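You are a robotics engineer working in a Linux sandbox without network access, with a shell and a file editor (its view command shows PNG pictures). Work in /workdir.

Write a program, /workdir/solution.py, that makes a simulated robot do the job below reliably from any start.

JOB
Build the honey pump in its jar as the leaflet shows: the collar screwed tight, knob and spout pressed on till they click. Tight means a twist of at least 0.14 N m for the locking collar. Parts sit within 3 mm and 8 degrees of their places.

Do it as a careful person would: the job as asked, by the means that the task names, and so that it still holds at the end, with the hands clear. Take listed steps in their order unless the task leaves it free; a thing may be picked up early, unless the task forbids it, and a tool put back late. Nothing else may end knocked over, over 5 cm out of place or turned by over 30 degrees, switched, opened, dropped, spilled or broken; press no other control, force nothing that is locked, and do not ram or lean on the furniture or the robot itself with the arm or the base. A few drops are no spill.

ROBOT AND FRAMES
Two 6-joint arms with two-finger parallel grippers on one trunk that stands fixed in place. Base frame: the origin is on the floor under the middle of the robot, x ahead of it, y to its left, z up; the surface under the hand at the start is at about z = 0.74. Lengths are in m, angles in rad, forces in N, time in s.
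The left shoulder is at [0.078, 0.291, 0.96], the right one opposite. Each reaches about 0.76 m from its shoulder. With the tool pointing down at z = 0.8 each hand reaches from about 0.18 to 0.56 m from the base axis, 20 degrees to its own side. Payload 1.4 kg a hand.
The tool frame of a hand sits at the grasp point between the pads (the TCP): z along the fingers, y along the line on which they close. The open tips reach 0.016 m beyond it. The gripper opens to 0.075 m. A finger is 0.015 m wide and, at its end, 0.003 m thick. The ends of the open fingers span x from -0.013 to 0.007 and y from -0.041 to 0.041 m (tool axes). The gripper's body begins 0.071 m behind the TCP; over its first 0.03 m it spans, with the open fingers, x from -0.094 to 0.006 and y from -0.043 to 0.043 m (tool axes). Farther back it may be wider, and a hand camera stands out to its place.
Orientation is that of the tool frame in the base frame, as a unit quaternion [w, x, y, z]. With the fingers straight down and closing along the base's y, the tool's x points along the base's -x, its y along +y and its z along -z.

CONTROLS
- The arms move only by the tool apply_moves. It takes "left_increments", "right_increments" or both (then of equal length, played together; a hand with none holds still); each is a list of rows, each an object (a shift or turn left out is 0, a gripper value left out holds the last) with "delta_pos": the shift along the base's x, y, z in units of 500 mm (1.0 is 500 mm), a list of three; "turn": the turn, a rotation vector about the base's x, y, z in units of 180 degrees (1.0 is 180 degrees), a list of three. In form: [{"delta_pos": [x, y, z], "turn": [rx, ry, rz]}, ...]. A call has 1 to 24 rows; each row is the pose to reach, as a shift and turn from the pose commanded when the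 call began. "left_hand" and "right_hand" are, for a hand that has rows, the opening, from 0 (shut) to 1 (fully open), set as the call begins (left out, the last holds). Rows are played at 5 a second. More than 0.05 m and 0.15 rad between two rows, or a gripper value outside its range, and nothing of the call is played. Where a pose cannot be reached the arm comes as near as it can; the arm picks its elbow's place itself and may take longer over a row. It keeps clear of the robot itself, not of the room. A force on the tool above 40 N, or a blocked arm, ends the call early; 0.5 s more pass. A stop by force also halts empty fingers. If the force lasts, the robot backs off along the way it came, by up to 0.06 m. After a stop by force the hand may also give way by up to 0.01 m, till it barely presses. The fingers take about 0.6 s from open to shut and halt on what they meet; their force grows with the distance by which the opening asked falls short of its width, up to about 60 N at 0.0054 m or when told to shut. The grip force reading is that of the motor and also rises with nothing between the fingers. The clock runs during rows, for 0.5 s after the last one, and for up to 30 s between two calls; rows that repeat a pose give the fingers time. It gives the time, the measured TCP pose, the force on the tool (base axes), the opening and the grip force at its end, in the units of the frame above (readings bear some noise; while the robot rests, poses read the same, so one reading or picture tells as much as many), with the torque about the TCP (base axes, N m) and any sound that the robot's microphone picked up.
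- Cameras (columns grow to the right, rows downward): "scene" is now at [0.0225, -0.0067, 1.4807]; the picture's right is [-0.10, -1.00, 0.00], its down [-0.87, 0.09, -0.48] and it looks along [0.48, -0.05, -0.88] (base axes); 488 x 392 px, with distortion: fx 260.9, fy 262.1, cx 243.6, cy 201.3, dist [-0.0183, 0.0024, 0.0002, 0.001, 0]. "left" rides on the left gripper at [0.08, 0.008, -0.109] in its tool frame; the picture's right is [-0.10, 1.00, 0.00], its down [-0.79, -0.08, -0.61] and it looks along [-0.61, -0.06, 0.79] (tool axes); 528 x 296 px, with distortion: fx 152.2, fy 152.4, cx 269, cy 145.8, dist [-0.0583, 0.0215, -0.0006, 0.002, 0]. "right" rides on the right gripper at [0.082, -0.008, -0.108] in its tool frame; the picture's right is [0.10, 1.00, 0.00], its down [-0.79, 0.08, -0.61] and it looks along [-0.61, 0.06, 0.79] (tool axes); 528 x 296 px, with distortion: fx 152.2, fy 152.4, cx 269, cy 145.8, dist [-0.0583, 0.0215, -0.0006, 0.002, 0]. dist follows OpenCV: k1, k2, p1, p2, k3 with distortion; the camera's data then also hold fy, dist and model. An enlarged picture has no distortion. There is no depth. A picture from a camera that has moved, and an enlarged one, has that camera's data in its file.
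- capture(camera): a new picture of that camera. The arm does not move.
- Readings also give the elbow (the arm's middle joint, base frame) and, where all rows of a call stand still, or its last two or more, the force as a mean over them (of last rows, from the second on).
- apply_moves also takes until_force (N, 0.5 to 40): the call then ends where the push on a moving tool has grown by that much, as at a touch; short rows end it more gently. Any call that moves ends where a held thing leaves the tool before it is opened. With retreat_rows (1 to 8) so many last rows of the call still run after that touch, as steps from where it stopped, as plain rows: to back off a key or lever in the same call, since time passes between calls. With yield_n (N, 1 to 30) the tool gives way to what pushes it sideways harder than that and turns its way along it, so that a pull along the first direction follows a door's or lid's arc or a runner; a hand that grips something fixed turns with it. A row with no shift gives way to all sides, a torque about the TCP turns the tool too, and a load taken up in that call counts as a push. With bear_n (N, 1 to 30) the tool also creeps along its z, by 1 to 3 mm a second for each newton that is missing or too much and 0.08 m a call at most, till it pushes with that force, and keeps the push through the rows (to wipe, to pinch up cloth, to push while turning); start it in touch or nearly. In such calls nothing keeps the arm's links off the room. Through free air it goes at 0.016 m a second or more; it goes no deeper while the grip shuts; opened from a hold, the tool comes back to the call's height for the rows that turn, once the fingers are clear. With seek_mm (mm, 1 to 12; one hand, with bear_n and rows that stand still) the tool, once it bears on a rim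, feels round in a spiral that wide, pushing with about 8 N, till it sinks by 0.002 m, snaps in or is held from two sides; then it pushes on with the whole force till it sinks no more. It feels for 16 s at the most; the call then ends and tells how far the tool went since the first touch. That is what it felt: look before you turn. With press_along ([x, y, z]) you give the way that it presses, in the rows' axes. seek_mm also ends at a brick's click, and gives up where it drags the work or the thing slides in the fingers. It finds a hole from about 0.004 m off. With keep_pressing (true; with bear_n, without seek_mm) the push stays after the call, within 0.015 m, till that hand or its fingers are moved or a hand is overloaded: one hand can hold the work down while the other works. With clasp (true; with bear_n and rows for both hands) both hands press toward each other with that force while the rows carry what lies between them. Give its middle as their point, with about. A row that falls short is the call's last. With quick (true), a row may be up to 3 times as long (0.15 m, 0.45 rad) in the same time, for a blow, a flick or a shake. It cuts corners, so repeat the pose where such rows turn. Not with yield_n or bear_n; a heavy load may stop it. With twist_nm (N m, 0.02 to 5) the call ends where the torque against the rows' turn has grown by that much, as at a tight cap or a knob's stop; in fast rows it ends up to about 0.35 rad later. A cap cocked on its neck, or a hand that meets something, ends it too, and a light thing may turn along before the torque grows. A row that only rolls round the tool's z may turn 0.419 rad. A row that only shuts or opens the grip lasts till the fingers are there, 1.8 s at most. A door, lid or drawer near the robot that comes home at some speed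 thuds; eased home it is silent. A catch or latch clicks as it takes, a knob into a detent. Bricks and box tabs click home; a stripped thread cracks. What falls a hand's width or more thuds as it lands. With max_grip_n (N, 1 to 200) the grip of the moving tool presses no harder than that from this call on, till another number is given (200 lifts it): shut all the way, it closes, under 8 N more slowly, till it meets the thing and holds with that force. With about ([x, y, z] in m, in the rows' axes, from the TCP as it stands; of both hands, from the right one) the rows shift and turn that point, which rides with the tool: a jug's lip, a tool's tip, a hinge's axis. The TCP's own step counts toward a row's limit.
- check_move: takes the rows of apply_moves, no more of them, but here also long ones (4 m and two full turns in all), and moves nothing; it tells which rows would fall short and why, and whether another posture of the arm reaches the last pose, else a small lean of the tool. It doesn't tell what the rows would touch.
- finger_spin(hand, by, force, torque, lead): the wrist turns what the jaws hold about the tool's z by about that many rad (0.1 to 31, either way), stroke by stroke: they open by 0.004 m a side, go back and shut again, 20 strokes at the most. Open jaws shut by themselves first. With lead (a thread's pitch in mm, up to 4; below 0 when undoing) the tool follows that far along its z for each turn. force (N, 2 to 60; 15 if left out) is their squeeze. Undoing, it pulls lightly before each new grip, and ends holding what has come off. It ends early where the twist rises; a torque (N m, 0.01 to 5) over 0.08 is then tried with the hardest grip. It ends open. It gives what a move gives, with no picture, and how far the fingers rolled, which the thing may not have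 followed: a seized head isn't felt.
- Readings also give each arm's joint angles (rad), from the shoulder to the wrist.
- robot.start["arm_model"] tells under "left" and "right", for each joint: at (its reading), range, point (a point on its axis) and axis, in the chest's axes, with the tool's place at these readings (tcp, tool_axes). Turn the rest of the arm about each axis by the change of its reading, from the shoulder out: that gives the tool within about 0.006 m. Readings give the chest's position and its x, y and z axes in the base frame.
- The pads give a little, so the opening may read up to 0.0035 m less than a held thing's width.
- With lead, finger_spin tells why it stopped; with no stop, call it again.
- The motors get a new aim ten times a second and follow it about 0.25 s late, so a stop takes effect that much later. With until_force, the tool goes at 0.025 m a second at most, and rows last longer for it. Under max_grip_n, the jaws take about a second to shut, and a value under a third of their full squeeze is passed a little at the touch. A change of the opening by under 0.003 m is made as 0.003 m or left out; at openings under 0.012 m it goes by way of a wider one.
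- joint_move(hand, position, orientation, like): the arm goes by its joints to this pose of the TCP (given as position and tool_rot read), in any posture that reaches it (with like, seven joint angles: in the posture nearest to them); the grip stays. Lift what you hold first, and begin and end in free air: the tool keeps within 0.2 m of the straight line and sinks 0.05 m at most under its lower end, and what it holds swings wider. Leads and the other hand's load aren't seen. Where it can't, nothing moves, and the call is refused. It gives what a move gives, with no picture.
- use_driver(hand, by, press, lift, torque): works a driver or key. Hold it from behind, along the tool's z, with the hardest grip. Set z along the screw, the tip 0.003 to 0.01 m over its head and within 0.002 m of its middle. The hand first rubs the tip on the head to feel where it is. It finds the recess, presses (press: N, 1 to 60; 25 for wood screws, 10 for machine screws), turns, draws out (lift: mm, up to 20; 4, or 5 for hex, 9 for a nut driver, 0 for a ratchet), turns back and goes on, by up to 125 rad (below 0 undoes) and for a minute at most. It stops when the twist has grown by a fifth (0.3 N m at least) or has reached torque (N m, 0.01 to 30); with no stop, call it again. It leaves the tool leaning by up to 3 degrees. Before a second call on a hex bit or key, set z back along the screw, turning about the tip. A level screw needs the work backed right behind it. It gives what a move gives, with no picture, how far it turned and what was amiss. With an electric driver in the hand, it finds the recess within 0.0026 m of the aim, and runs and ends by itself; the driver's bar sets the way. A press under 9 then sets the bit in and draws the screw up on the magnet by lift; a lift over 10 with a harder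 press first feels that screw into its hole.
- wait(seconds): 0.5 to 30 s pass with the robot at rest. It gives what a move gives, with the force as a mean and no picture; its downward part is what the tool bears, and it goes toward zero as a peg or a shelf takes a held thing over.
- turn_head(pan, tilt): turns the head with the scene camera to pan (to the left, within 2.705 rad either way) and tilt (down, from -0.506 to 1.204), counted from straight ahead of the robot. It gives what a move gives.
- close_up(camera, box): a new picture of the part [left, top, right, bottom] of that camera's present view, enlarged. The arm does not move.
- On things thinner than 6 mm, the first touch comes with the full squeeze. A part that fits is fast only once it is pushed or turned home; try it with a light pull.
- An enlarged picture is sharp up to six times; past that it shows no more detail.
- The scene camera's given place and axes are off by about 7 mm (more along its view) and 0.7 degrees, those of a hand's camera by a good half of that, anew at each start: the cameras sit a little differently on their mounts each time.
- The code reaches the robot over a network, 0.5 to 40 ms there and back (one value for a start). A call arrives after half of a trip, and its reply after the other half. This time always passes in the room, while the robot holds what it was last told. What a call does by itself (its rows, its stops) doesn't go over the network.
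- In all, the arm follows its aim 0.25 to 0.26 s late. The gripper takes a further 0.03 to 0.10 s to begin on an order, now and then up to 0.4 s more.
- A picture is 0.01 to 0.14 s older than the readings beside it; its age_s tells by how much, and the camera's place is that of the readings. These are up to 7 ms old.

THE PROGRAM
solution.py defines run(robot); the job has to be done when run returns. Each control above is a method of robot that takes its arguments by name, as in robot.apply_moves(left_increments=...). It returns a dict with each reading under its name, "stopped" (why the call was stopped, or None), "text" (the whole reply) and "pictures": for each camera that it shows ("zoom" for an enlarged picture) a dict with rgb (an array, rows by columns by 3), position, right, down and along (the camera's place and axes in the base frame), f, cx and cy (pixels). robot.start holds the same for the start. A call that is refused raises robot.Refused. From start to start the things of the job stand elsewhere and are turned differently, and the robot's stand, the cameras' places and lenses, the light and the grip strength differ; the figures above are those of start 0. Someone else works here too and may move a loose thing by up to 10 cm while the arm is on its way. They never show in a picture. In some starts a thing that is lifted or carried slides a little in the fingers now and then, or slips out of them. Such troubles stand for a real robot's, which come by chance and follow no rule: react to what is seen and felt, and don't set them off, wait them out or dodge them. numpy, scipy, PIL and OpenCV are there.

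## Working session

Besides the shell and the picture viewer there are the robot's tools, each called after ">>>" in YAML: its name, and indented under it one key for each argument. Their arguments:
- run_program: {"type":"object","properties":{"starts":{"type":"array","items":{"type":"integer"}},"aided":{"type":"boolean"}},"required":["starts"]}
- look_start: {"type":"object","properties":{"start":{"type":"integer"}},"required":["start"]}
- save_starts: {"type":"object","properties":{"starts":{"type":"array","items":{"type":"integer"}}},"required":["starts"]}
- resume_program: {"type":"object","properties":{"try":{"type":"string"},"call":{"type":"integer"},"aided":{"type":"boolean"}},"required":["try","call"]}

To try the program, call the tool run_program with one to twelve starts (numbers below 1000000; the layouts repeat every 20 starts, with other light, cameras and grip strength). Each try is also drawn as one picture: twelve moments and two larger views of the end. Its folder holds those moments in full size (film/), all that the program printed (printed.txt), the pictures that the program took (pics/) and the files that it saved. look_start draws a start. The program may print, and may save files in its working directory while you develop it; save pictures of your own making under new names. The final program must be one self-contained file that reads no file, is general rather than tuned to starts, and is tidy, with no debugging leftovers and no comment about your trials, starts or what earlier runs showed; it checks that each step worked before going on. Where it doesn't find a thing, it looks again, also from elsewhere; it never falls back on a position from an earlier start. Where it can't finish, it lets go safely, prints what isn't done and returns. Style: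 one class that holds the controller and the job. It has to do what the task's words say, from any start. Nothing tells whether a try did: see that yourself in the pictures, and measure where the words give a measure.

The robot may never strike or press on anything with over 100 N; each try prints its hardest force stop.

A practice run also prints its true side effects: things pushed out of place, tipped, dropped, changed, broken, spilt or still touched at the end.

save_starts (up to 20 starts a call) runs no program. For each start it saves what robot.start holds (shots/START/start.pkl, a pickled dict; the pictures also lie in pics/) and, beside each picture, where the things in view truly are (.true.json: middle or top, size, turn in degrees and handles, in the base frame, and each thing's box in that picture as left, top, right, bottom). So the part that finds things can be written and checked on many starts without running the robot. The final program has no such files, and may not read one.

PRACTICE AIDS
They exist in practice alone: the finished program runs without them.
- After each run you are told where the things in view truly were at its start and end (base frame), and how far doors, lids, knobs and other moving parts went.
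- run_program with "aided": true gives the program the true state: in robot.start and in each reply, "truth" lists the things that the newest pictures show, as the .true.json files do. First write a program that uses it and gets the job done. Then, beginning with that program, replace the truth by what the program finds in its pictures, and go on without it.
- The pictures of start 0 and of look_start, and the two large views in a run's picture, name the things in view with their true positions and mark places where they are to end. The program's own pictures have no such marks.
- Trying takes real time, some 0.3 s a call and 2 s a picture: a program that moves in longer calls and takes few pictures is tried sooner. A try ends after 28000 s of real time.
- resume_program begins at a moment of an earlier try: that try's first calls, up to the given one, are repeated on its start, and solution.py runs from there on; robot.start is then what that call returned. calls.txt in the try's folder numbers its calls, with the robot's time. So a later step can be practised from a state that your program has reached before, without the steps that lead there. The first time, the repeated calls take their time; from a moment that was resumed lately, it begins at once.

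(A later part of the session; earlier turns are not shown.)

```bash
cd /workdir; cat src/e_arm.py src/f_grips.py
```

```text
# ---------------------------------------------------------------- the arms

SIDES = {"left": 1, "right": -1}
JOINT_AXES = np.array([Z, Y, Y, Y, Z, X])
JOINT_SEATS = pose(MM * np.array([(0, 0, 0), (20, 0, 0), (0, 0, 264), (245, 0, 60), (74, 0, 0), (0, 0, 0)]))
JOINT_SEATS[2] = JOINT_SEATS[2] @ spin(Y, -np.pi / 2)
TOOL_SEAT = pose((0.1663, 0, -0.044), rot(Y * np.pi / 2))
JOINT_LOW = np.array([-2.0, -1.5, 0.45, -1.51, -1.51, -2.04])
JOINT_HIGH = np.array([2.0, 2.0, 2.9, 1.51, 1.51, 2.04])
LINK_MASSES = (1, (0, 0, 0.13), 1.4), (2, (0.13, 0, 0.05), 1.0), (3, (0.06, 0, 0.02), 0.45), (5, (0.057, 0, 0), 1.0)
STIFFNESS = np.array([80, 80, 80, 12, 12, 12])
FRICTION_LAG = np.array([4, 15, 11, 10, 8, 6]) * 1e-3
SAG = np.array([0, -2, -3, 1, 0, 0]) * 1e-3
BACKLASH = 0.002
WRIST_TORQUE, MOST_YIELD = 2.2, 0.215
FULL_OPENING = 0.075
TRUNK = shape(solid(grid((-60, 162), (-412, 412), (835, 895))), solid(drum([(30, 890), (30, 1500)], (-35, 0))))

# What the readings don't tell of an arm, in rows of six: the place of its foot, the seat of its tool,
# and for each joint its zero, its give under load, its backlash and what is left over.
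FLAW_MEAN = np.array([[0] * 6] * 3 + [[0, 0, 0, 0.007, 0.007, 0], [BACKLASH] * 6, [0] * 6]).ravel()
FLAW_SPREAD = np.array([[0.02, 0.02, 0.008, 0.015, 0.015, 0.03], [0.001] * 3 + [0.007] * 3, [0.028] * 6,
                        [1e-4, 0.001, 0.001, 0.004, 0.006, 0.001], [0.0007] * 6,
                        [0.001, 0.001, 0.001, 0.002, 0.002, 0.002]]).ravel()


def links(angles):
    """The frames of the six joints and of the tool, from the arm's foot."""
    frames = [np.eye(4)]
    for k in range(6):
        frames.append(frames[-1] @ JOINT_SEATS[k] @ spin(JOINT_AXES[k], angles[..., k]))
    return np.stack(frames[1:] + [frames[-1] @ TOOL_SEAT], -3)


def tool_at(angles):
    return links(angles)[..., 6, :, :]


def joint_angles(tools):
    """The joint angles that bring the tool to these poses; out of reach, the elbow is left straight."""
    wrist = carry(tools, (-0.044, 0, -0.1663))
    heading = np.arctan2(wrist[..., 1], wrist[..., 0])
    axes = rot(np.multiply.outer(-heading, Z)) @ tools[..., :3, :3]
    pitch = (np.arctan2(-axes[..., 2, 2], axes[..., 0, 2]) + np.pi / 2) % (2 * np.pi) - np.pi / 2
    yaw = np.arcsin(np.clip(axes[..., 1, 2], -1, 1))
    roll = np.arctan2(np.sin(pitch) * axes[..., 0, 1] + np.cos(pitch) * axes[..., 2, 1],
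                      (axes[..., 1, 1] + 1e-12) / np.maximum(np.cos(yaw), 1e-6))
    out = length(wrist[..., :2]) - 0.02 - 0.074 * np.cos(pitch)
    up = wrist[..., 2] + 0.074 * np.sin(pitch)
    upper, fore = 0.264, np.hypot(0.245, 0.06)
    bend = np.arccos(np.clip((out ** 2 + up ** 2 - upper ** 2 - fore ** 2) / (2 * upper * fore), -1, 1))
    shoulder = np.arctan2(out, up) - np.arctan2(fore * np.sin(bend), upper + fore * np.cos(bend))
    elbow = bend + np.arctan2(0.06, 0.245)
    return np.stack([heading, shoulder, elbow, pitch - shoulder - elbow + np.pi / 2, yaw, roll], -1)


def leeway(angles):
    """How far the nearest joint is from the end of its range."""
    return np.minimum(angles - JOINT_LOW, JOINT_HIGH - angles).min(-1)


def levers(frames, point):
    """How a point moves with each joint."""
    axes = np.einsum("kij,kj->ki", frames[:6, :3, :3], JOINT_AXES)
    return np.cross(axes, point - frames[:6, :3, 3])


def burden(arm):
    """The downward force on the tool: the weight of what it holds, less the push that it exerts."""
    return (arm.part.weight if arm.part else 0.0) - arm.push


def yielding(arm, angles):
    """How far the aim has to lie beyond these angles for the soft joints to hold them.

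    A push that is too much for the wrist is leaned a little toward the way in which the hand points.
    """
    frames = links(angles)
    slopes = levers(frames, frames[6, :3, 3])
    load = slopes[:, 2] * burden(arm)
    lean = np.linalg.lstsq(slopes[3:5, :2], load[3:5].clip(-WRIST_TORQUE, WRIST_TORQUE) - load[3:5], rcond=0.1)[0]
    return SAG + (load + slopes[:, :2] @ lean * min(1, 7 / (length(lean) + 1e-9))) / STIFFNESS


def joint_errors(arm, angles, flaws):
    frames = links(angles)
    load = -burden(arm) * levers(frames, frames[6, :3, 3])[:, 2]
    for k, at, mass in LINK_MASSES:
        load -= 9.81 * mass * levers(frames, carry(frames[k], at))[:, 2] * (np.arange(6) <= k)
    flank = np.clip(arm.flank + load / 0.04, -1, 1)
    return np.einsum("...kj,kj->...j", flaws[..., 2:, :], [np.ones(6), load, flank, np.ones(6)])


def true_links(arm, angles, flaws=None):
    """Where the links truly are, in the kit's frame, when the motors read these angles."""
    flaws = arm.flaws if flaws is None else flaws
    flaws = flaws.reshape(flaws.shape[:-1] + (6, 6))
    errors = joint_errors(arm, angles if angles.ndim == 1 else angles[len(angles) // 2], flaws)
    frames = twisted(arm.foot, flaws[..., :1, :]) @ links(angles + errors)
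    frames[..., 6, :, :] = twisted(frames[..., 6, :, :], flaws[..., 1, :])
    return frames


def motor_angles(arm, tools):
    """The readings at which the tool truly has these poses; exact for one, near enough for a stack."""
    flaws = arm.flaws.reshape(6, 6)
    true = joint_angles(inverse(twisted(arm.foot, flaws[0])) @ tools @ inverse(twisted(np.eye(4), flaws[1])))
    angles = true - joint_errors(arm, arm.angles, flaws)
    for _ in range(2 * (tools.ndim == 2)):
        angles = true - joint_errors(arm, angles, flaws)
    return angles


def tool_doubt(arm):
    """The tool's pose as reckoned, its slopes against the arm's flaws, and its covariance."""
    tools = true_links(arm, arm.angles, arm.flaws + 1e-5 * np.eye(37, 36, -1))[:, 6]
    slopes = twist(tools[0], tools[1:]).T / 1e-5
    return tools[0], slopes, slopes @ arm.doubt @ slopes.T


def learn_flaws(arm, seen, information):
    """A Kalman update of the arm's flaws from a fit that placed the tool."""
    reckoned, slopes, doubt = tool_doubt(arm)
    gain = arm.doubt @ slopes.T @ np.linalg.inv(doubt)
    arm.flaws = arm.flaws + gain @ twist(reckoned, seen)
    arm.doubt = arm.doubt - gain @ (doubt - np.linalg.inv(np.linalg.inv(doubt) + information)) @ gain.T


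def note_travel(arm, angles):
    """Takes in a new reading: backlash changes sides, and what was only locally true fades."""
    travel, arm.angles = angles - arm.angles, angles
    arm.flank = np.clip(arm.flank - travel / BACKLASH, -1, 1)
    kept = np.r_[np.ones(30), np.exp(-np.abs(travel) / 0.2 - 0.02)]
    arm.flaws = arm.flaws * kept
    arm.doubt = arm.doubt * np.outer(kept, kept) + np.diag((1 - kept ** 2) * FLAW_SPREAD ** 2)


def row_aims(start, end, pace):
    """Joint aims from one to another, no farther apart than a row may be."""
    tools = tool_at(np.linspace(start, end, 9))
    hops = twist(tools[:-1], tools[1:])
    count = 8 * max(length(hops[:, :3]).max() / 0.04, length(hops[:, 3:]).max() / 0.13, np.abs(end - start).max() / 1.2)
    return list(np.linspace(start, end, 2 + int(count / pace))[1:])


def tool_pose(position, heading, tilt, roll=0.0):
    """A tool that leans from straight down toward a heading."""
    return pose(position) @ spin(Z, heading) @ spin(Y, np.pi - np.asarray(tilt)) @ spin(Z, roll)


# A finger, level by level from its tip: z, x of the near and of the far edge, and thickness.
FINGER = np.array([(16, 5.4, -3, 3), (8, 6.2, -12.3, 3.9), (-14, 8.3, -26.7, 6.4), (-26, 9.4, -34.5, 10),
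                   (-40, 10.8, -43.6, 14.4), (-56, 12.3, -56, 19), (-71, 12.3, -80, 20)])


def finger_shape(side):
    levels = [[(x, side * y, z) for y in (0, thick) for x in (near, far)] for z, near, far, thick in FINGER]
    inner_near, inner_far, outer_near, _ = np.swapaxes(levels, 0, 1)
    lines = inner_near[:6], inner_far[:5], outer_near[:6], [outer_near[0], inner_near[0], inner_far[0]]
    return shape(*[edge(line, 0, 1.5) for line in lines], *[solid(a + b) for a, b in zip(levels, levels[1:])])


def finger_beads(side):
    rows = []
    for z, count in (14.2, 2), (9, 3), (2, 4), (-6, 4), (-14, 4), (-24, 4), (-36, 4), (-50, 4), (-62, 5):
        near, far, thick = (np.interp(-z, -FINGER[:, 0], column) for column in FINGER.T[1:])
        across = np.linspace(near - thick / 2, far + thick / 2, count)
        spare = max(-z / 12, 0)
        rows.append(beads(grid(across, [side * (thick / 2 + spare)], [z]), thick / 2 + spare))
    return np.vstack(rows)


FINGER_SHAPES = {side: finger_shape(side) for side in (-1, 1)}
FINGER_BEADS = {side: finger_beads(side) for side in (-1, 1)}
PALM = shape(solid(grid((-92, 12), (-46, 46), (-84, -58))), solid(grid((-100, -70), (-16, 16), (-116, -84))),
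             solid(drum([(31, -84), (31, -175)], (-44, 0))), solid(grid((-20, 80), (-12, 12), (-128, -112))),
             solid(grid((73, 103), (-19, 19), (-131, -101))))
PALM_BEADS = np.vstack([beads(grid((-1, -22, -43, -64, -84), (-36, -12, 12, 36), [-71]), 13),
                        beads(grid([-44], [0], (-108, -140, -170)), 33), beads([(-86, 0, -100)], 20),
                        beads(grid((0, 22, 44, 66), [0], [-120]), 8), beads(grid([88], (-7, 7), [-116]), 14.5)])
LIMBS = {1: ([(0, 0, 70), (0, 0, 264)], 42), 2: ([(0, 0, 0), (50, 0, 58), (245, 0, 60)], 38),
         3: ([(74, 0, -30), (74, 0, 100)], 42)}
LIMB_SHAPES = {k: shape(*pipe(path, radius).solids) for k, (path, radius) in LIMBS.items()}
LIMB_BEADS = {k: edge(path, radius, 45)[:, (0, 1, 2, 6)] for k, (path, radius) in LIMBS.items()}


# ---------------------------------------------------------------- the parts and the ways to hold them

SPARE = 14 * MM
RELEASE = 8 * MM
APPROACH = 45 * MM
HOVER = 24 * MM
LIFT = 45 * MM
DETOUR = 4.0
ATTEMPTS = 8
TIGHT = 0.22
SKEWS = np.vstack([0 * Z, *[hoop(angle * DEG, 0, count=8)[1:, (0, 2, 1)] for angle in (14, 25)]])
SQUAT = "lid", "collar", "ring", "knob"
GAZES = unit([(0, 0, -1), (0.3, -1, -1), (0.3, 1, -1), (1, 0, -1)])


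def hand_room(tools, openings, things):
    """The least gap between a hand and things; the palm has to keep farther off than the fingers."""
    gaps = [clearance(tools @ pose(np.multiply.outer(side * openings / 2, Y)), FINGER_BEADS[side], things)
            for side in (-1, 1)]
    palm = clearance(tools, PALM_BEADS, things, 36 * MM)
    return np.min(gaps + [np.clip(palm / 3, palm - 6 * MM, palm)], 0)


def limb_room(frames, things):
    return np.min([clearance(frames[:, k], balls, things) for k, balls in LIMB_BEADS.items()], 0)


def grips(points, axes, width, depths=(4, 8, 12), cost=0.0):
    """Tool poses in a part's frame that close along the axes on the points (mm), with widths and costs."""
    seats = pose(np.array(points)[:, None] * MM, swing(Y, np.array(axes, float))).reshape(-1, 1, 1, 4, 4)
    tools = seats @ spin(Y, steps(0, 352, 7.5) * DEG)[:, None] @ pose(grid([2], [0], -np.array(depths)) * MM)
    costs = np.resize(cost + (np.array(depths) / 15) ** 2, tools.size // 16)
    return tools.reshape(-1, 4, 4), np.full(len(costs), width * MM), costs


def fitting(item, tools, openings, ways):
    """Which grips the open fingers can slide into along these ways without touching the part itself."""
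    return np.min([hand_room(pose(-back * MM * ways) @ tools, openings, [item]) for back in (0, 8, 16, 28)], 0) > 2 * MM


def kit_part(name, ups, tries, *ways, tint="plain", force=60, weight=0.0, turns=True, flips=False):
    """A part of the pump. Ups are its directions that may point up as it lies; it may be alike when turned or flipped."""
    form = SHAPES[name.split()[-1]]
    symmetries = spin(Z, steps(0, 345, 15) * DEG if turns else [0.0])
    if flips:
        symmetries = np.vstack([symmetries, pose(2 * form.middle, rot(np.pi * X)) @ symmetries])
    tools, widths, costs = map(np.concatenate, zip(*ways))
    item = thing(name, form)
    free = (hand_room(tools, widths + 3 * MM, [item]) > 1 * MM) & fitting(item, tools, widths + SPARE, tools[:, :3, 2])
    points = np.vstack([form.corners, form.edges[form.edges[:, 6] == 0, :3]])
    rests = np.unique([up for up in unit(ups) if up[2] > -0.9], axis=0)
    return Record(name=name, shape=form, ups=unit(ups), rests=rests, tries=tries, tint=tint, force=force, weight=weight, round=turns,
                  symmetries=symmetries, grips=Record(tools=tools[free], widths=widths[free], costs=costs[free]),
                  beads=beads(points[thinned(len(points), 97)] / MM, 0), chain=(), views=[], tried=[],
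                  offered=False, done=False,
                  guesses=[pose(np.r_[tee, 14] * MM) for tee in TEES if "ball" in name])


def kit_parts():
    """The parts in the leaflet's order."""
    around, upright = hoop(1, 0, count=24)[1:], hoop(1, 0, count=12)[1:, ::-1]
    return [
        kit_part("body", [Z, X, -X], 40000, grips([(*BARREL, 100)], around, 31.6, (2, 8)),
                 grips([(*OUTLET, 90)], around, 24.5, (2, 8), 0.4), grips([(*BARREL, 55)], [Y, -Y], 31.6, (2, 8)),
                 weight=3.8, turns=False),
        *[kit_part(name, [Z], 3000, grips([(0, 0, 0)], [Y], 16, (9, 11)), force=20)
          for name in ("first ball", "second ball")],
        kit_part("spring", [Z, -Z, X], 20000, grips(grid([0], [0], (7, 14, 27.5)), [Y], 22), force=15, flips=True),
        kit_part("plunger", [Z, Z, X - 0.09 * Z], 10000, grips(grid([0], [0], (58, 72)), [Y], 9.7),
                 grips(grid([0], [0], (30, 44)), [Y], 9.7, (8, 12), 0.3), grips([(0, 0, 6.5)], [Y], 22.5, (8, 12), 0.3)),
        kit_part("lid", [Z], 15000, grips(grid([38.2], (-12, 0, 12), [19]), [X, -X], 9.5),
                 grips(grid([38.2], [0], (17, 23)), [Y, -Y], 48.8, (4, 8, 11, 13), 0.3), weight=1.0, turns=False),
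        kit_part("collar", [Z, Z, -Z, X], 20000, grips(grid([0], [0], (14, 19)), [Y], 42.3)),
        kit_part("ring", [Z, -Z, X], 3000, grips(grid([0], [0], (5.5, 7.5)), [Y], 23.6, (8, 11, 13.5)),
                 tint="yellow", force=25, flips=True),
        kit_part("knob", [Z, -Z, X], 4000, grips(grid([0], [0], (6, 9)), [Y], 38, (8, 11, 13)),
                 grips([(0, 0, 13)], [Y], 38, (8, 11, 13), 0.5), tint="red"),
        kit_part("spout", [(x, side, z) for x, z in ((0, -0.27), (0.15, 0.27)) for side in (-1, 1)], 60000,
                 grips([(0, 0, 8)], around, 25, (6, 11)),
                 grips([(-1, 0, 25)], [Y, -Y], 10.6, (6, 11)),
                 grips(grid((-28, -50), [0], [35.7]), upright, 10.6, (8, 12), 1.0), turns=False)]
```

```bash
cd /workdir; cat src/g_control.py src/h_look.py
```

```text
# ---------------------------------------------------------------- the controller and the job

class HoneyPump:
    """Drives the robot through the leaflet. A step that can't be done raises RuntimeError."""

    def __init__(self, robot):
        self.robot = robot
        self.troubles = RuntimeError, ValueError, robot.Refused
        self.reply = robot.start
        self.arms = [self.make_arm(name, side) for name, side in SIDES.items()]
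        self.scene = Record(name="scene", lens=robot.start["pictures"]["scene"], chain=None)
        self.fixtures = []
        self.parts = kit_parts()
        self.kit = Record(**{part.name.replace(" ", "_"): part for part in self.parts})
        self.chance = np.random.default_rng(0)
        self.clicked = False
        self.set_seats()

    def make_arm(self, name, side):
        lens, shoulder = self.reply["pictures"][name], pose((0.06, 0.3 * side, 0.96))
        told = self.told_tool(name)
        arm = Record(name=name, side=side, lens=lens, shoulder=shoulder, foot=shoulder, flaws=FLAW_MEAN,
                     doubt=np.diag(FLAW_SPREAD ** 2), flank=np.zeros(6), way=np.ones(6), part=None,
                     angles=joint_angles(inverse(shoulder) @ told), width=FULL_OPENING, placed=False, push=0.0,
                     mount=node(inverse(told) @ told_camera(lens), 4 * MM, 0.1 * DEG))
        arm.aim = arm.wanted = arm.angles
        arm.rest = joint_angles(tool_pose((0.19, 0.2 * side, 0.07), 0.8 * side, 0.15))
        self.renew(arm)
        return arm

    # ---- readings

    def told_tool(self, name):
        turn = Rotation.from_quat(np.roll(self.reply[name + "_tool_rot"], -1))
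        return pose(self.reply[name + "_position"], turn.as_matrix())

    def take(self, reply):
        self.reply = reply
        self.clicked |= re.search("heard:.*(snap|click)", reply["text"]) is not None
        for arm in self.arms:
            angles = joint_angles(inverse(arm.shoulder) @ self.told_tool(arm.name))
            moved = length(tool_at(angles)[:3, 3] - tool_at(arm.angles)[:3, 3]) > 0.15 * MM
            width, arm.width = arm.width, reply[arm.name + "_width"]
            if moved or abs(width - arm.width) > 0.15 * MM or np.abs(angles - arm.angles).max() > 0.004:
                note_travel(arm, angles)
                self.renew(arm)

    def renew(self, arm):
        """Gives the arm new nodes for where it is now; earlier views keep the ones that they saw."""
        tool, _, doubt = tool_doubt(arm)
        arm.tool = node(tool)
        arm.tool.weight = np.linalg.inv(doubt)
        arm.chain = arm.tool, arm.mount
        frames = true_links(arm, arm.angles)
        pieces = [(arm.name + " finger", FINGER_SHAPES[side], arm.tool, node(pose(side * arm.width / 2 * Y)))
                  for side in (-1, 1)]
        pieces += [("palm", PALM, arm.tool), *[("limb", form, node(frames[k])) for k, form in LIMB_SHAPES.items()]]
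        arm.things = [thing(*piece, margin=25 * MM) for piece in pieces]

    def other(self, arm):
        return self.arms[arm is self.arms[0]]

    def standing(self, *left_out):
        """The fixtures, and the parts that are known to lie or sit somewhere."""
        return self.fixtures + [thing(part.name, part.shape, *part.chain) for part in self.parts
                                if len(part.chain) == 1 and not any(part is item for item in left_out)]

    def carried(self, arm):
        return arm.things + [thing(part.name, part.shape, arm.tool, part.chain[1]) for part in [arm.part] if part]

    def things(self):
        return self.standing() + self.carried(self.arms[0]) + self.carried(self.arms[1])

    # ---- moving

    def send(self, arm, aims, **options):
        """Plays joint aims as rows; tells whether all of them were played."""
        for first in range(0, len(aims), 24):
            start, tools = tool_at(arm.aim), tool_at(np.array(aims[first:first + 24]))
            rows = [{"delta_pos": ((tool - start)[:3, 3] / 0.5).tolist(),
                     "turn": (rotvec(tool[:3, :3] @ start[:3, :3].T) / np.pi).tolist()} for tool in tools]
            self.take(self.robot.apply_moves(**{arm.name + "_increments": rows}, **options))
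            arm.aim = aims[first:first + 24][-1]
            halted = self.reply["stopped"] or "out of reach" in self.reply["text"] or "seek_mm" in options
            if halted:
                arm.push = 0.0
                self.jump(arm, arm.angles)
            if arm.part and arm.width < arm.part.width - 3 * MM:
                part, arm.part = arm.part, None
                part.chain = ()
                raise RuntimeError(f"the {part.name} slipped out of the fingers")
            if halted:
                return False
        return True

    def jump(self, arm, angles):
        """A move by absolute pose, after which the robot's aim is known again."""
        arm.aim = arm.wanted = angles
        aim = np.clip(angles + yielding(arm, angles), JOINT_LOW, JOINT_HIGH)
        tool, side = arm.shoulder @ tool_at(aim), arm.side
        turn = np.roll(Rotation.from_matrix(tool[:3, :3]).as_quat(), 1)
        like = [-side * aim[0], aim[1], 0.0, aim[2], aim[3], np.pi / 2 + side * aim[4], -side * aim[5]]
        with contextlib.suppress(self.robot.Refused):
            self.take(self.robot.joint_move(hand=arm.name, position=tool[:3, 3].tolist(), orientation=turn.tolist(),
                                            like=list(map(float, like))))
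            arm.aim = aim

    def drive(self, arm, route, pace=1.0, **options):
        """Follows joint angles, aiming ahead by what friction and load hold back; tells whether it got through."""
        if leeway(np.array(route)).min() < -0.12:
            raise RuntimeError(f"the {arm.name} arm can't reach that far")
        aims = [arm.aim]
        for there in route:
            way = np.where(np.abs(there - arm.wanted) > 1e-3, np.sign(there - arm.wanted), arm.way)
            lead = way * FRICTION_LAG + yielding(arm, there)
            if (way != arm.way).any():
                aims += row_aims(aims[-1], arm.wanted + lead, 1.0)
            aims += row_aims(aims[-1], there + lead, pace)
            arm.wanted, arm.way = there, way
        return self.send(arm, aims[1:], **options)

    def line(self, arm, tool):
        """Joint angles along the straight line from where the tool was sent last to a pose."""
        start = true_links(arm, arm.wanted)[6]
        count = 1 + int(length(twist(start, tool) * (1, 1, 1, 0.1, 0.1, 0.1)) / (10 * MM))
        return [motor_angles(arm, between(start, tool, k / count)) for k in range(1, count + 1)]

    def glide(self, arm, tool, pace=0.25):
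        return self.drive(arm, self.line(arm, tool), pace)

    def trim(self, arm, share):
        """The robot's aim drifts off the one that is reckoned here; a share of what the arm missed is put down to that."""
        arm.aim = arm.aim + share * np.clip(arm.angles - arm.wanted, -0.06, 0.06)

    def line_up(self, arm, tool, direction, within, point=(0, 0, 0)):
        """Brings a point of the tool to its place by short runs in a direction, since joints stick on small steps."""
        for run in range(8):
            miss = carry(arm.tool.pose, point) - carry(tool, point)
            if length(np.cross(miss, direction)) < within and length(miss) < 2 * MM + within:
                return
            if run > 2 and miss @ direction < -6 * MM:
                raise RuntimeError(f"the {arm.name} hand has met something")
            self.trim(arm, 0.7 if length(miss) > 2 * MM else 0.35)
            goal, start = (motor_angles(arm, pose(-back * direction) @ tool) for back in (0, 8 * MM))
            way = np.where(goal > start, 1, -1)
            self.drive(arm, [start - 0.6 * way * FRICTION_LAG, *np.linspace(start, goal, 4)[1:]], 0.6)

    def gaps(self, arm, postures, things):
        """The room that the arm and its load have in each of these postures."""
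        frames = true_links(arm, postures)
        gaps = [limb_room(frames, things), hand_room(frames[:, 6], arm.width, things)]
        if arm.part:
            gaps.append(clearance(frames[:, 6] @ arm.part.chain[1].pose, arm.part.beads, things))
        return np.min(gaps, 0)

    def find_route(self, arm, goal, strays=0):
        """The shortest way through free air over some postures of raised arm and some stray ones, or None."""
        things = self.standing() + self.carried(self.other(arm))
        ends = np.array([arm.angles, goal])
        room, tools = self.gaps(arm, ends, things) - 1.5 * MM, tool_at(ends)

        def clear(postures):
            from_ends = length(tool_at(postures)[:, None, :3, 3] - tools[:, :3, 3])
            return self.gaps(arm, postures, things) > np.minimum((room + 0.15 * from_ends).min(1), 22 * MM)
        raised = joint_angles(pose(np.outer((0.03, 0.08, 0.14), Z))[:, None] @ tools).reshape(-1, 6)
        lifts = [end + (0, -up, out, (up - out) * keep, 0, 0) for end in (*ends, ends.mean(0))
                 for up, out in ((0.12, 0), (0.3, 0), (0.3, -0.25), (0.5, 0.3), (0.7, 0.2)) for keep in (0, 1)]
        stops = np.vstack([arm.rest, raised, lifts])
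        stops = np.vstack([stops, self.chance.choice(stops, strays) + self.chance.normal(0, 0.15, (strays, 6))])
        stops = stops.clip(JOINT_LOW, JOINT_HIGH)
        stops = np.vstack([ends, stops[clear(stops)]])
        costs = length((stops[:, None] - stops) * (1, 1, 0.7, 0.4, 0.3, 0.2)) + 0.1
        checked = {}
        while len(checked) < 150 + 3 * strays:
            total, before = dijkstra(costs, indices=0, return_predecessors=True)
            if not np.isfinite(total[1]):
                break
            order = [1]
            while order[0]:
                order.insert(0, before[order[0]])
            for a, b in zip(order, order[1:]):
                if (a, b) not in checked:
                    checked[a, b] = clear(np.linspace(stops[a], stops[b], 3 + int(costs[a, b] / 0.025))).all()
                if not checked[a, b]:
                    costs[a, b] = np.inf
                    break
            else:
                return stops[order[1:]]
        return None

    def follow(self, arm, goal, efforts=(0, 150)):
        """Takes the arm to joint angles through free air; tells whether it got there."""
        for strays in efforts:
            route = self.find_route(arm, goal, strays)
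            if route is not None:
                arrived = self.drive(arm, route, 0.7 if arm.part else 1.0)
                self.trim(arm, 0.5 * arrived)
                return arrived
        return False

    def park(self, arm):
        if np.abs(arm.angles - arm.rest).max() > 0.1:
            self.follow(arm, arm.rest)

    def travel(self, arm, tool):
        """Takes the tool to a pose, with the other arm out of its way."""
        self.park(self.other(arm))
        if not self.follow(arm, motor_angles(arm, tool)):
            raise RuntimeError(f"the {arm.name} arm did not get through")

    def set_fingers(self, arm, opening, force=200):
        opening = float(np.clip(opening / FULL_OPENING, 0, 1))
        self.drive(arm, [arm.wanted], max_grip_n=force, **{arm.name + "_hand": opening})

    # ---- looking

    def snap(self, camera, around=None, radius=0.0):
        """A picture of a camera: the whole of it, or the enlarged surroundings of a point."""
        if around is None:
            picture = self.robot.capture(camera=camera.name)["pictures"][camera.name]
        else:
            box = zoom_box(camera.lens, carry(inverse(placed(camera.chain)), around), radius)
            picture = self.robot.close_up(camera=camera.name, box=box)["pictures"]["zoom"]
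        view = make_view(picture)
        view.camera, view.chain, view.things = camera, camera.chain or view.chain, self.things()
        return view

    def find_kit(self):
        """Finds the board and the jar with the scene camera, and sets everything in their frame."""
        for arm in self.arms:
            self.jump(arm, arm.rest)
        for gaze in None, (0.0, 0.95), (0.6, 0.95), (-0.6, 0.95):
            if gaze and "head pan, tilt" in self.reply:
                self.take(self.robot.turn_head(pan=gaze[0], tilt=gaze[1]))
            self.scene.chain = None
            view = self.snap(self.scene)
            for guess in board_guesses(view):
                self.set_kit(guess)
                camera = node(inverse(guess) @ view.told, 30 * MM, 2 * DEG)
                view.chain, view.things, self.scene.chain = (camera,), self.things(), (camera,)
                motions = pose(grid(*[steps(-24, 24, 4) * MM] * 2, [0])) @ spin(Z, steps(-3, 3, 1) * DEG)[:, None]
                lock_on([view], camera, inverse(camera.pose) @ motions.reshape(-1, 4, 4) @ camera.pose, 10 * MM)
                views = self.scene_views()
                fit(views, [camera], np.array([5, 3, 2, 1, 0, 0]) * MM, LANDMARKS)
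                if kit_agreement(views) > 0.4:
                    yaw = rot(rotvec(view.told[:3, :3] @ camera.pose[:3, :3].T) * Z)
                    self.set_kit(pose(view.told[:3, 3] - yaw @ camera.pose[:3, 3], yaw))
                    self.scene.chain = node(camera.pose, 0.5 * MM, 0.05 * DEG),
                    return
        raise RuntimeError("the board with the jar was not found")

    def set_kit(self, kit):
        self.fixtures = [thing(name, form, node(np.eye(4))) for name, form in
                         (("board", BOARD), ("stands", STANDS), ("jar", JAR), ("table", TABLE), ("room", KEEP_OUT))]
        self.fixtures.append(thing("trunk", TRUNK, node(inverse(kit)), margin=12 * MM))
        for arm in self.arms:
            arm.foot = inverse(kit) @ arm.shoulder
            self.renew(arm)

    def scene_views(self):
        return [self.snap(self.scene, (x, y, 0.02), 0.16) for x, y in grid((-0.11, 0.08), (-0.16, 0.16))]

    def place_hand(self, arm, view):
        """Places a hand by a whole picture of its camera; the first time, also the camera on the hand."""
        if not arm.placed:
            shifts = pose(grid(*[steps(-10, 10, 1) * MM] * 3))
            tool, fingers = arm.tool.pose, [arm.name + " finger"]
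            views = [view, self.snap(arm, carry(tool, -0.012 * Z), 0.035)]
            scores = sum(try_motions(each, tool @ shifts @ inverse(tool), 2.0, fingers) for each in views)
            arm.mount.pose = inverse(shifts[scores.argmax()]) @ arm.mount.prior
            fit(views, [arm.mount], np.array([2, 1, 0.5, 0]) * MM, fingers)
            turns = pose(rotation=rot(grid(*[steps(-12, 12, 1) * DEG] * 2, steps(-7.5, 7.5, 2.5) * DEG)))
            motions = pose(np.outer((-0.015, 0, 0.015), Z))[:, None] @ turns
            eye = pose(arm.mount.pose[:3, 3])
            arm.placed = lock_on([view], arm.tool, eye @ motions.reshape(-1, 4, 4) @ inverse(eye), 10 * MM) > 0.35
            if not arm.placed:
                raise RuntimeError(f"the {arm.name} camera did not make out the kit")
        doubt = np.sqrt(np.diag(np.linalg.inv(arm.tool.weight)))
        slack = np.clip(2 * length(doubt[:3]) + 0.4 * length(doubt[3:]), 2 * MM, 10 * MM)
        return fit([view], [arm.tool], slack * np.array([1, 0.6, 0.3, 0]), LANDMARKS)

    def look(self, arm, around, radius):
        """A whole and an enlarged picture of a hand's camera, with the hand placed by them."""
        views = [self.snap(arm)]
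        self.place_hand(arm, views[0])
        views.append(self.snap(arm, around, radius))
        self.learn(arm, fit(views, [arm.tool], (1.5 * MM, 0.7 * MM, 0), LANDMARKS))
        return views

    def learn(self, arm, information):
        floor = np.diag(np.repeat([0.25 * MM, 0.06 * DEG], 3) ** 2)
        learn_flaws(arm, arm.tool.pose, np.linalg.inv(np.linalg.inv(information + np.eye(6)) + floor))
        arm.tool.prior, arm.tool.weight = arm.tool.pose, np.linalg.inv(tool_doubt(arm)[2])

    def go_to_watch(self, arm, target, distances, worth, screens=(), squints=(0,)):
        """Aims a hand's camera at a target from the free place whose line of sight is worth most."""
        heading, slope, distance, roll, squint = grid(steps(-165, 180, 15) * DEG, steps(0, 70, 10) * DEG, distances,
                                                      steps(-90, 90, 30) * DEG, squints).T
        sights = tool_pose(target, heading, slope, roll) @ pose(-np.outer(distance, Z))
        tools = sights @ spin(X, squint) @ spin(Y, 15 * DEG) @ pose(-arm.mount.pose[:3, 3])
        postures = motor_angles(arm, tools)
        scores = worth(sights) - 1.5 * distance - 0.03 * length(postures - arm.angles) - 0.2 * np.abs(squint)
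        usable = np.flatnonzero((leeway(postures) > 0.05) & (tools[:, 2, 3] > 0.12) & np.isfinite(scores))
        screens = [*screens, *self.other(arm).things]
        things = self.standing() + self.carried(self.other(arm)) + screens
        for batch in np.array_split(usable[np.argsort(-scores[usable])], 1 + len(usable) // 40):
            batch = batch[~hidden(np.asarray(target), sights[batch, :3, 3], screens, start=10 * MM)]
            for k in batch[self.gaps(arm, postures[batch], things) > 26 * MM] if len(batch) else ():
                if self.follow(arm, postures[k], [0]):
                    return True
        return False
```

```bash
cd /workdir; cat src/i_survey.py src/j_plan.py
```

```text
    # ---- finding the parts

    def look_over(self, gaze):
        """Views of the whole board from the scene camera, and from both hands along a line of sight."""
        for arm in self.arms:
            self.park(arm)
        views = self.scene_views()
        for arm in self.arms:
            for x in -0.13, 0.08:
                around = np.array([x, 0.11 * arm.side, 0.02])
                if self.go_to_watch(arm, around, (0.34, 0.39, 0.45),
                                    lambda sights: sights[:, :3, 2] @ gaze + 0.5 * np.abs(sights[:, 1, 1] * gaze[2])):
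                    views += self.look(arm, around, 0.135)[1:]
            self.park(arm)
        return views

    def survey(self, gaze, views):
        """Adds views of the board to these, and places every loose part that they show."""
        views = views + self.look_over(gaze)
        loose = [part for part in self.parts if not part.done and len(part.chain) < 2]
        for part in loose:
            part.guesses = [placed(part.chain)] if part.chain else part.guesses
            part.chain, views = (), showing(views, part)
        order = "knob ring lid body collar spout plunger spring ball".split()
        for afresh in False, True:
            for part in sorted(loose, key=lambda part: order.index(part.name.split()[-1])):
                if not part.chain and (afresh or part.guesses):
                    found = [clues(view) for view in views]
                    frames = [*part.guesses, *(likely_poses(part, found, self.chance) if afresh else ())]
                    part.score, link = best_fit(part, frames, found)
                    if part.score > (0.1 if afresh else 0.18):
                        part.chain, views = (link,), showing(views, part, link)
        for part in loose:
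            part.views = views
        return views

    def confirm(self, arm, part, afresh=False):
        """Refines a loose part's place by a hand's camera; one that isn't there is forgotten."""
        if on_pump(placed(part.chain)):
            return self.watch(part, placed(part.chain), [arm])
        middle = carry(placed(part.chain), part.shape.middle)
        views = showing(part.views + self.look(arm, middle, part.shape.reach + 30 * MM)[1:], part)
        found, link = [clues(view) for view in views], node(placed(part.chain), 3 * MM, 5 * DEG)
        if afresh:
            near = SEARCH_AREA[length((SEARCH_AREA - middle)[:, :2]) < 20 * MM]
            link = best_fit(part, [link.pose, *likely_poses(part, found, self.chance, near)], found)[1] or link
        fit_part(part, link, showing(views, part, link), (3 * MM, 2 * MM, 1 * MM, 0.5 * MM, 0))
        part.score = support(part, link.pose, found[-1])
        part.chain, part.views = (link,), views
        if part.score < 0.08 and agreement(showing(views[-1:], part, link), part.name)[0] < 0.33:
            part.chain, part.views, part.guesses = (), views[-1:], []
        return bool(part.chain)

    def watch(self, part, frame, hands):
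        """Places a part that is on the pump, near a pose; one that the cameras don't show there is forgotten."""
        link = node(frame, *part.seat.play)
        around, radius = carry(frame, part.shape.middle), part.shape.reach + 25 * MM
        views = [self.look(hand, around, radius)[1] for hand in hands] + [self.snap(self.scene, around, radius)]
        views = showing(views, part, link)
        shifts = grid(steps(-4, 4, 1), steps(-4, 4, 1), steps(-8, 16, 1)) * MM
        scores = sum(try_motions(view, pose(shifts), 1.5, [part.name]) for view in views) - 10 * length(shifts)
        link.pose = link.prior = pose(shifts[scores.argmax()]) @ frame
        fit(views, [link], np.array([1.5, 1, 0.6, 0]) * MM, [part.name])
        part.score = agreement(views, part.name)[0]
        part.chain = (link,) if part.score > 0.3 else ()
        self.shown = views
        return bool(part.chain)

    def view_closely(self, point, distances, worth, **options):
        """Sends the nearer hand, or else the other one, to look at a point; gives those that got there."""
        for arm in sorted(self.arms, key=lambda arm: length(arm.foot[:3, 3] - point)):
            self.park(self.other(arm))
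            if not arm.part and self.go_to_watch(arm, point, distances, worth, **options):
                return [arm]
        return []

    def inspect(self, part):
        """Has a close look at a loose part, from a side from which it has not been seen yet."""
        middle = carry(placed(part.chain), part.shape.middle)
        seen = unit([X, *[middle - placed(view.chain)[:3, 3] for view in part.views]])

        def worth(sights):
            return np.minimum(angle_between(sights[:, None, :3, 2], seen).min(1), 0.6)
        hands = self.view_closely(middle, (0.26, 0.32, 0.4), worth, screens=self.standing(part))
        return not hands or self.confirm(hands[0], part, afresh=True)

    def locate(self, part):
        views = []
        for gaze in GAZES:
            if part.chain and self.inspect(part):
                return
            views = self.survey(gaze, views + part.views[-1:] * (len(part.views) == 1))
        if not part.chain or not self.inspect(part):
            raise RuntimeError(f"the {part.name} was not found")

    def find_parts(self):
        views = []
        for gaze in GAZES:
            if not all(part.chain for part in self.parts):
                views = self.survey(gaze, views)

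    # ---- planning

    def hold_costs(self, arm, frames, grips, things, lift=LIFT, spare=SPARE, approach=APPROACH):
        """What it costs an arm to be at a part in each of these poses by each grip; infinite where it can't."""
        tools = frames[..., None, :, :] @ grips.tools
        costs = np.where(tools[..., 2, 2] < 0.2, 0.0, np.inf)
        openings = np.broadcast_to(grips.widths + spare, costs.shape)

        def reach(tools, _):
            return 25 * (leeway(motor_angles(arm, tools)) - 0.04)

        def room(tools, openings):
            gap = hand_room(tools, openings, things) / MM
            return np.maximum(gap - 0.5, (gap + 2.5) / 25)

        def elbow_room(tools, _):
            return limb_room(true_links(arm, motor_angles(arm, tools)), things) / (3 * MM) - 1

        def comfort(tools, _):
            postures = motor_angles(arm, tools) + 0.25 * arm.side * np.eye(6)[0]
            return 1 / (0.01 + postures ** 2 @ (0.5, 0.1, 0, 0, 0.15, 0.1))
        stages = dict.fromkeys([(0, 0), (lift, 0), (0, approach), (lift / 2, 0)])
        for test, (up, back) in [*itertools.product((reach, room), stages), (elbow_room, (0, 0)), (comfort, (0, 0))]:
            live = np.isfinite(costs)
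            if live.any():
                margin = test(pose(up * Z) @ tools[live] @ pose(-back * Z), openings[live])
                costs[live] += np.where(margin > 0, 1 / (np.abs(margin) + 0.1), np.inf)
        return costs

    def gate_pose(self, gate):
        """The pose of a part as it begins to pass a gate."""
        upright = placed(self.kit.body.chain)[:3, :3] if self.kit.body.done else np.eye(3)
        heading = rot(rotvec(upright) * Z)
        return pose(carry(placed(gate.host.chain), gate.point) - gate.height * Z, heading)

    def rest_pose(self, part):
        """Where a part comes to rest on its seat."""
        frame = self.gate_pose(part.seat.gates[-1])
        frame[2, 3] = part.seat.height
        return frame

    def seat_costs(self, arm, part, grips):
        """What it costs to put a part on its seat: for each depth to let go at, each turn of it and each grip."""
        gates, depths = part.seat.gates, part.seat.depths
        frames = pose(-np.outer(depths, Z))[:, None] @ self.gate_pose(gates[-1]) @ part.symmetries
        lift = self.gate_pose(gates[0])[2, 3] + HOVER - frames[0, 0, 2, 3]
        costs = self.hold_costs(arm, frames, grips, self.standing(part), lift, RELEASE)
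        if part.seat.clicks:
            live = np.isfinite(costs) & (length(carry(grips.tools, 8 * MM * Z)[:, :2]) < 14 * MM)
            costs[live] += self.press_costs(arm, part, (frames[:, :, None] @ grips.tools)[live],
                                            np.broadcast_to(grips.widths, live.shape)[live])
            costs[~live] = np.inf
        return costs + 0.5 * np.arange(len(depths))[:, None, None]

    def press_costs(self, arm, part, tools, widths):
        """What it costs to press with the tool in these poses: the wrist is weak, and shut fingers must not catch."""
        if not len(tools):
            return 0.0
        frames = links(motor_angles(arm, tools))
        lever = length((frames[:, 6] - frames[:, 3])[:, :2, 3])
        catching = hand_room(pose(-2 * MM * Z) @ tools, widths - 2 * MM, self.standing(part)) < 0
        return 3 * np.tanh((lever / 0.15) ** 2) + 2 * catching

    def free_spots(self, part, ups):
        """Poses in which a part can be set down on the board with one of these sides up, at the roomiest places."""
        flat = lay_flat(part, pose(rotation=swing(ups, Z)) @ pose(-part.shape.middle))
        flat[:, 2, 3] -= headroom(part.shape, pose(0.5 * Z) @ flat)[0] - 0.5
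        turns = [spin(Z, steps(0, 0 if part.round and frame[2, 2] > 0.9 else 340, 20) * DEG) @ frame for frame in flat]
        places = grid(steps(-145, 85, 10), steps(-240, 240, 10), [0]) * MM
        frames = pose(places)[:, None] @ np.vstack(turns)
        others = [item for item in self.standing(part) if item.name not in ("board", "table", "room", "trunk")]
        points = np.vstack([carry(placed(item.chain), item.shape.edges[::9, :3]) for item in others])
        hull = [thing("", shape(solid(part.shape.corners / MM)))]
        room = clearance(inverse(frames), beads(points / MM, 0), hull, 40 * MM)
        offsets = part.beads[:, :3] - part.shape.middle
        core = part.shape.middle + unit(offsets) * np.minimum(length(offsets), 44 * MM)[:, None]
        room[ground(carry(frames, core)).min(-1) < 0] = 0
        worth = np.minimum(room, 30 * MM) - 0.03 * length(places - (-0.1, 0, 0))[:, None]
        chosen = np.zeros(room.shape, bool)
        for _ in range(6):
            best = worth.argmax(0)
            chosen[best, np.arange(len(best))] = True
            worth[length(places[:, None] - places[best]) < 80 * MM] = -1
        return frames[chosen & (room > 5 * MM)]

    def detours(self, part, direct):
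        """Spots to set a part down at and take it anew; the cost of finishing from each, and by each grip."""
        spots, things = self.free_spots(part, part.rests), self.standing(part)
        holds = np.array([self.hold_costs(arm, spots[:, None] @ part.symmetries, part.grips, things).min(1)
                          for arm in self.arms])
        by_grip, rolling = direct, spots[:, 2, 2] < 0.9
        for _ in range(3):
            by_spot = (holds + by_grip[:, None]).min((0, 2)) + DETOUR * (1 + rolling * part.round)
            by_grip = np.minimum(direct, (holds + by_spot[:, None]).min(1, initial=np.inf) + part.grips.costs)
        return spots, by_spot, by_grip

    def direct_costs(self, part):
        return np.array([self.seat_costs(arm, part, part.grips).min((0, 1)) for arm in self.arms]) + part.grips.costs

    def plan_strokes(self):
        """The arm, and its grip, that can turn the collar farthest at a stroke; and the collar's turns along it."""
        tools = tool_pose(17 * MM * Z, 0, steps(-40, 50, 5) * DEG) @ pose(np.array([2, 0, -6]) * MM)
        ways = Record(tools=tools, widths=np.full(len(tools), COLLAR_WIDTH))
        turns = spin(Z, steps(360, -360, -5) * DEG)
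        frames = pose(np.r_[self.rest_pose(self.kit.collar)[:2, 3], COLLAR_HOME]) @ turns
        costs = np.array([self.hold_costs(arm, frames, ways, self.standing(), 0, RELEASE) for arm in self.arms])
        for count in range(25, 4, -2):
            sums = np.lib.stride_tricks.sliding_window_view(costs, count, axis=1).sum(-1)
            if np.isfinite(sums.min()):
                side, first, k = np.unravel_index(sums.argmin(), sums.shape)
                return self.arms[side], turns[first:first + count] @ tools[k]
        raise RuntimeError("no hand can turn the collar")

    def plan_pick(self, part):
        """The best way to take a loose part.

        In a tight place the hand may come from straight above, and askew: the part then turns to the fingers.
        """
        frames, things = placed(part.chain) @ part.symmetries, self.standing(part)
        ways, picks = [], []
        for turn, along in [(SKEWS[0], True)] + [(turn, False) for turn in SKEWS]:
            way = Record(skew=pose(8 * MM * Z, rot(turn)) @ pose(-8 * MM * Z), spare=SPARE + 20 * MM * length(turn),
                         along=along)
            askew = Record(tools=part.grips.tools @ way.skew, widths=part.grips.widths)
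            costs = np.array([self.hold_costs(arm, frames, askew, things, LIFT, way.spare, APPROACH * along)
                              for arm in self.arms])
            tools, live = frames[:, None] @ askew.tools, np.isfinite(costs).any(0)
            if not along:
                live[live] = fitting(thing("", part.shape, *part.chain), tools[live],
                                     np.broadcast_to(askew.widths + way.spare, live.shape)[live], -Z)
            costs += np.where(live, 0.5 * (not along) + 12 * length(turn), np.inf)
            costs += sum(3 * (angle_between(tools[..., :3, 2], tried) < 20 * DEG) for tried in part.tried)
            ways.append(way)
            picks.append(costs)
            if np.min(picks) < 3:
                break
        direct = self.direct_costs(part)
        costs = picks + direct[:, None]
        if costs.min() > 1.5 * DETOUR:
            costs = picks + self.detours(part, direct)[2][:, None]
        best = way, side, turn, k = np.unravel_index(costs.argmin(), costs.shape)
        return Record(arm=self.arms[side], grip=part.symmetries[turn] @ part.grips.tools[k], width=part.grips.widths[k],
                      cost=costs[best], risk=np.array(picks)[best], **vars(ways[way]))

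    def plan_drag(self, part):
        """The arm, the pose of its shut fingertips on a part, and the shift to where it can be taken; or None."""
        frame, things = placed(part.chain), self.standing(part)
        if part.name not in SQUAT or abs(frame[2, 2]) < 0.95:
            return None
        corners = carry(frame, part.shape.corners)
        top = corners[corners @ frame[:3, 2] * frame[2, 2] > (corners @ frame[:3, 2] * frame[2, 2]).max() - 0.5 * MM].mean(0)
        shifts = np.multiply.outer((0.04, 0.08, 0.12), hoop(1, 0, count=24)[1:]).reshape(-1, 3)
        ways = pose(np.multiply.outer(steps(0.125, 1, 0.125), shifts)) @ frame
        shifts = shifts[(clearance(pose(3 * MM * Z) @ ways, part.beads, things).min(0) > -1 * MM)
                        & (np.abs(headroom(part.shape, ways[-1]).min(0)) < 3 * MM)]
        ends = pose(shifts)[:, None] @ frame @ part.symmetries
        picks = np.min([self.hold_costs(arm, ends, part.grips, things) for arm in self.arms], (0, 2, 3))
        tips = tool_pose(top, *grid(steps(-180, 175, 5), steps(0, 70, 5), steps(-180, 170, 10)).T * DEG)
        tips = tips @ pose(np.array([-1, 0, -16]) * MM)
        tips[:, 2, 3] += np.abs(tips[:, 2, :2]) @ (4 * MM, 4 * MM)
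        best = 12, None
        for arm in self.arms:
            costs = self.hold_costs(arm, np.eye(4), Record(tools=tips, widths=0.0), things, HOVER, 0, 0)
            few = np.argsort(costs)[:150]
            ways = pose(np.multiply.outer((0.3, 0.6, 1), shifts))
            costs = (self.hold_costs(arm, ways, Record(tools=tips[few], widths=0.0), things, HOVER, 0, 0).mean(0)
                     + costs[few] + picks[:, None])
            if costs.min(initial=np.inf) < best[0]:
                shift, k = np.unravel_index(costs.argmin(), costs.shape)
                best = costs.min(), (arm, tips[few[k]], shifts[shift])
        return best[1]
```

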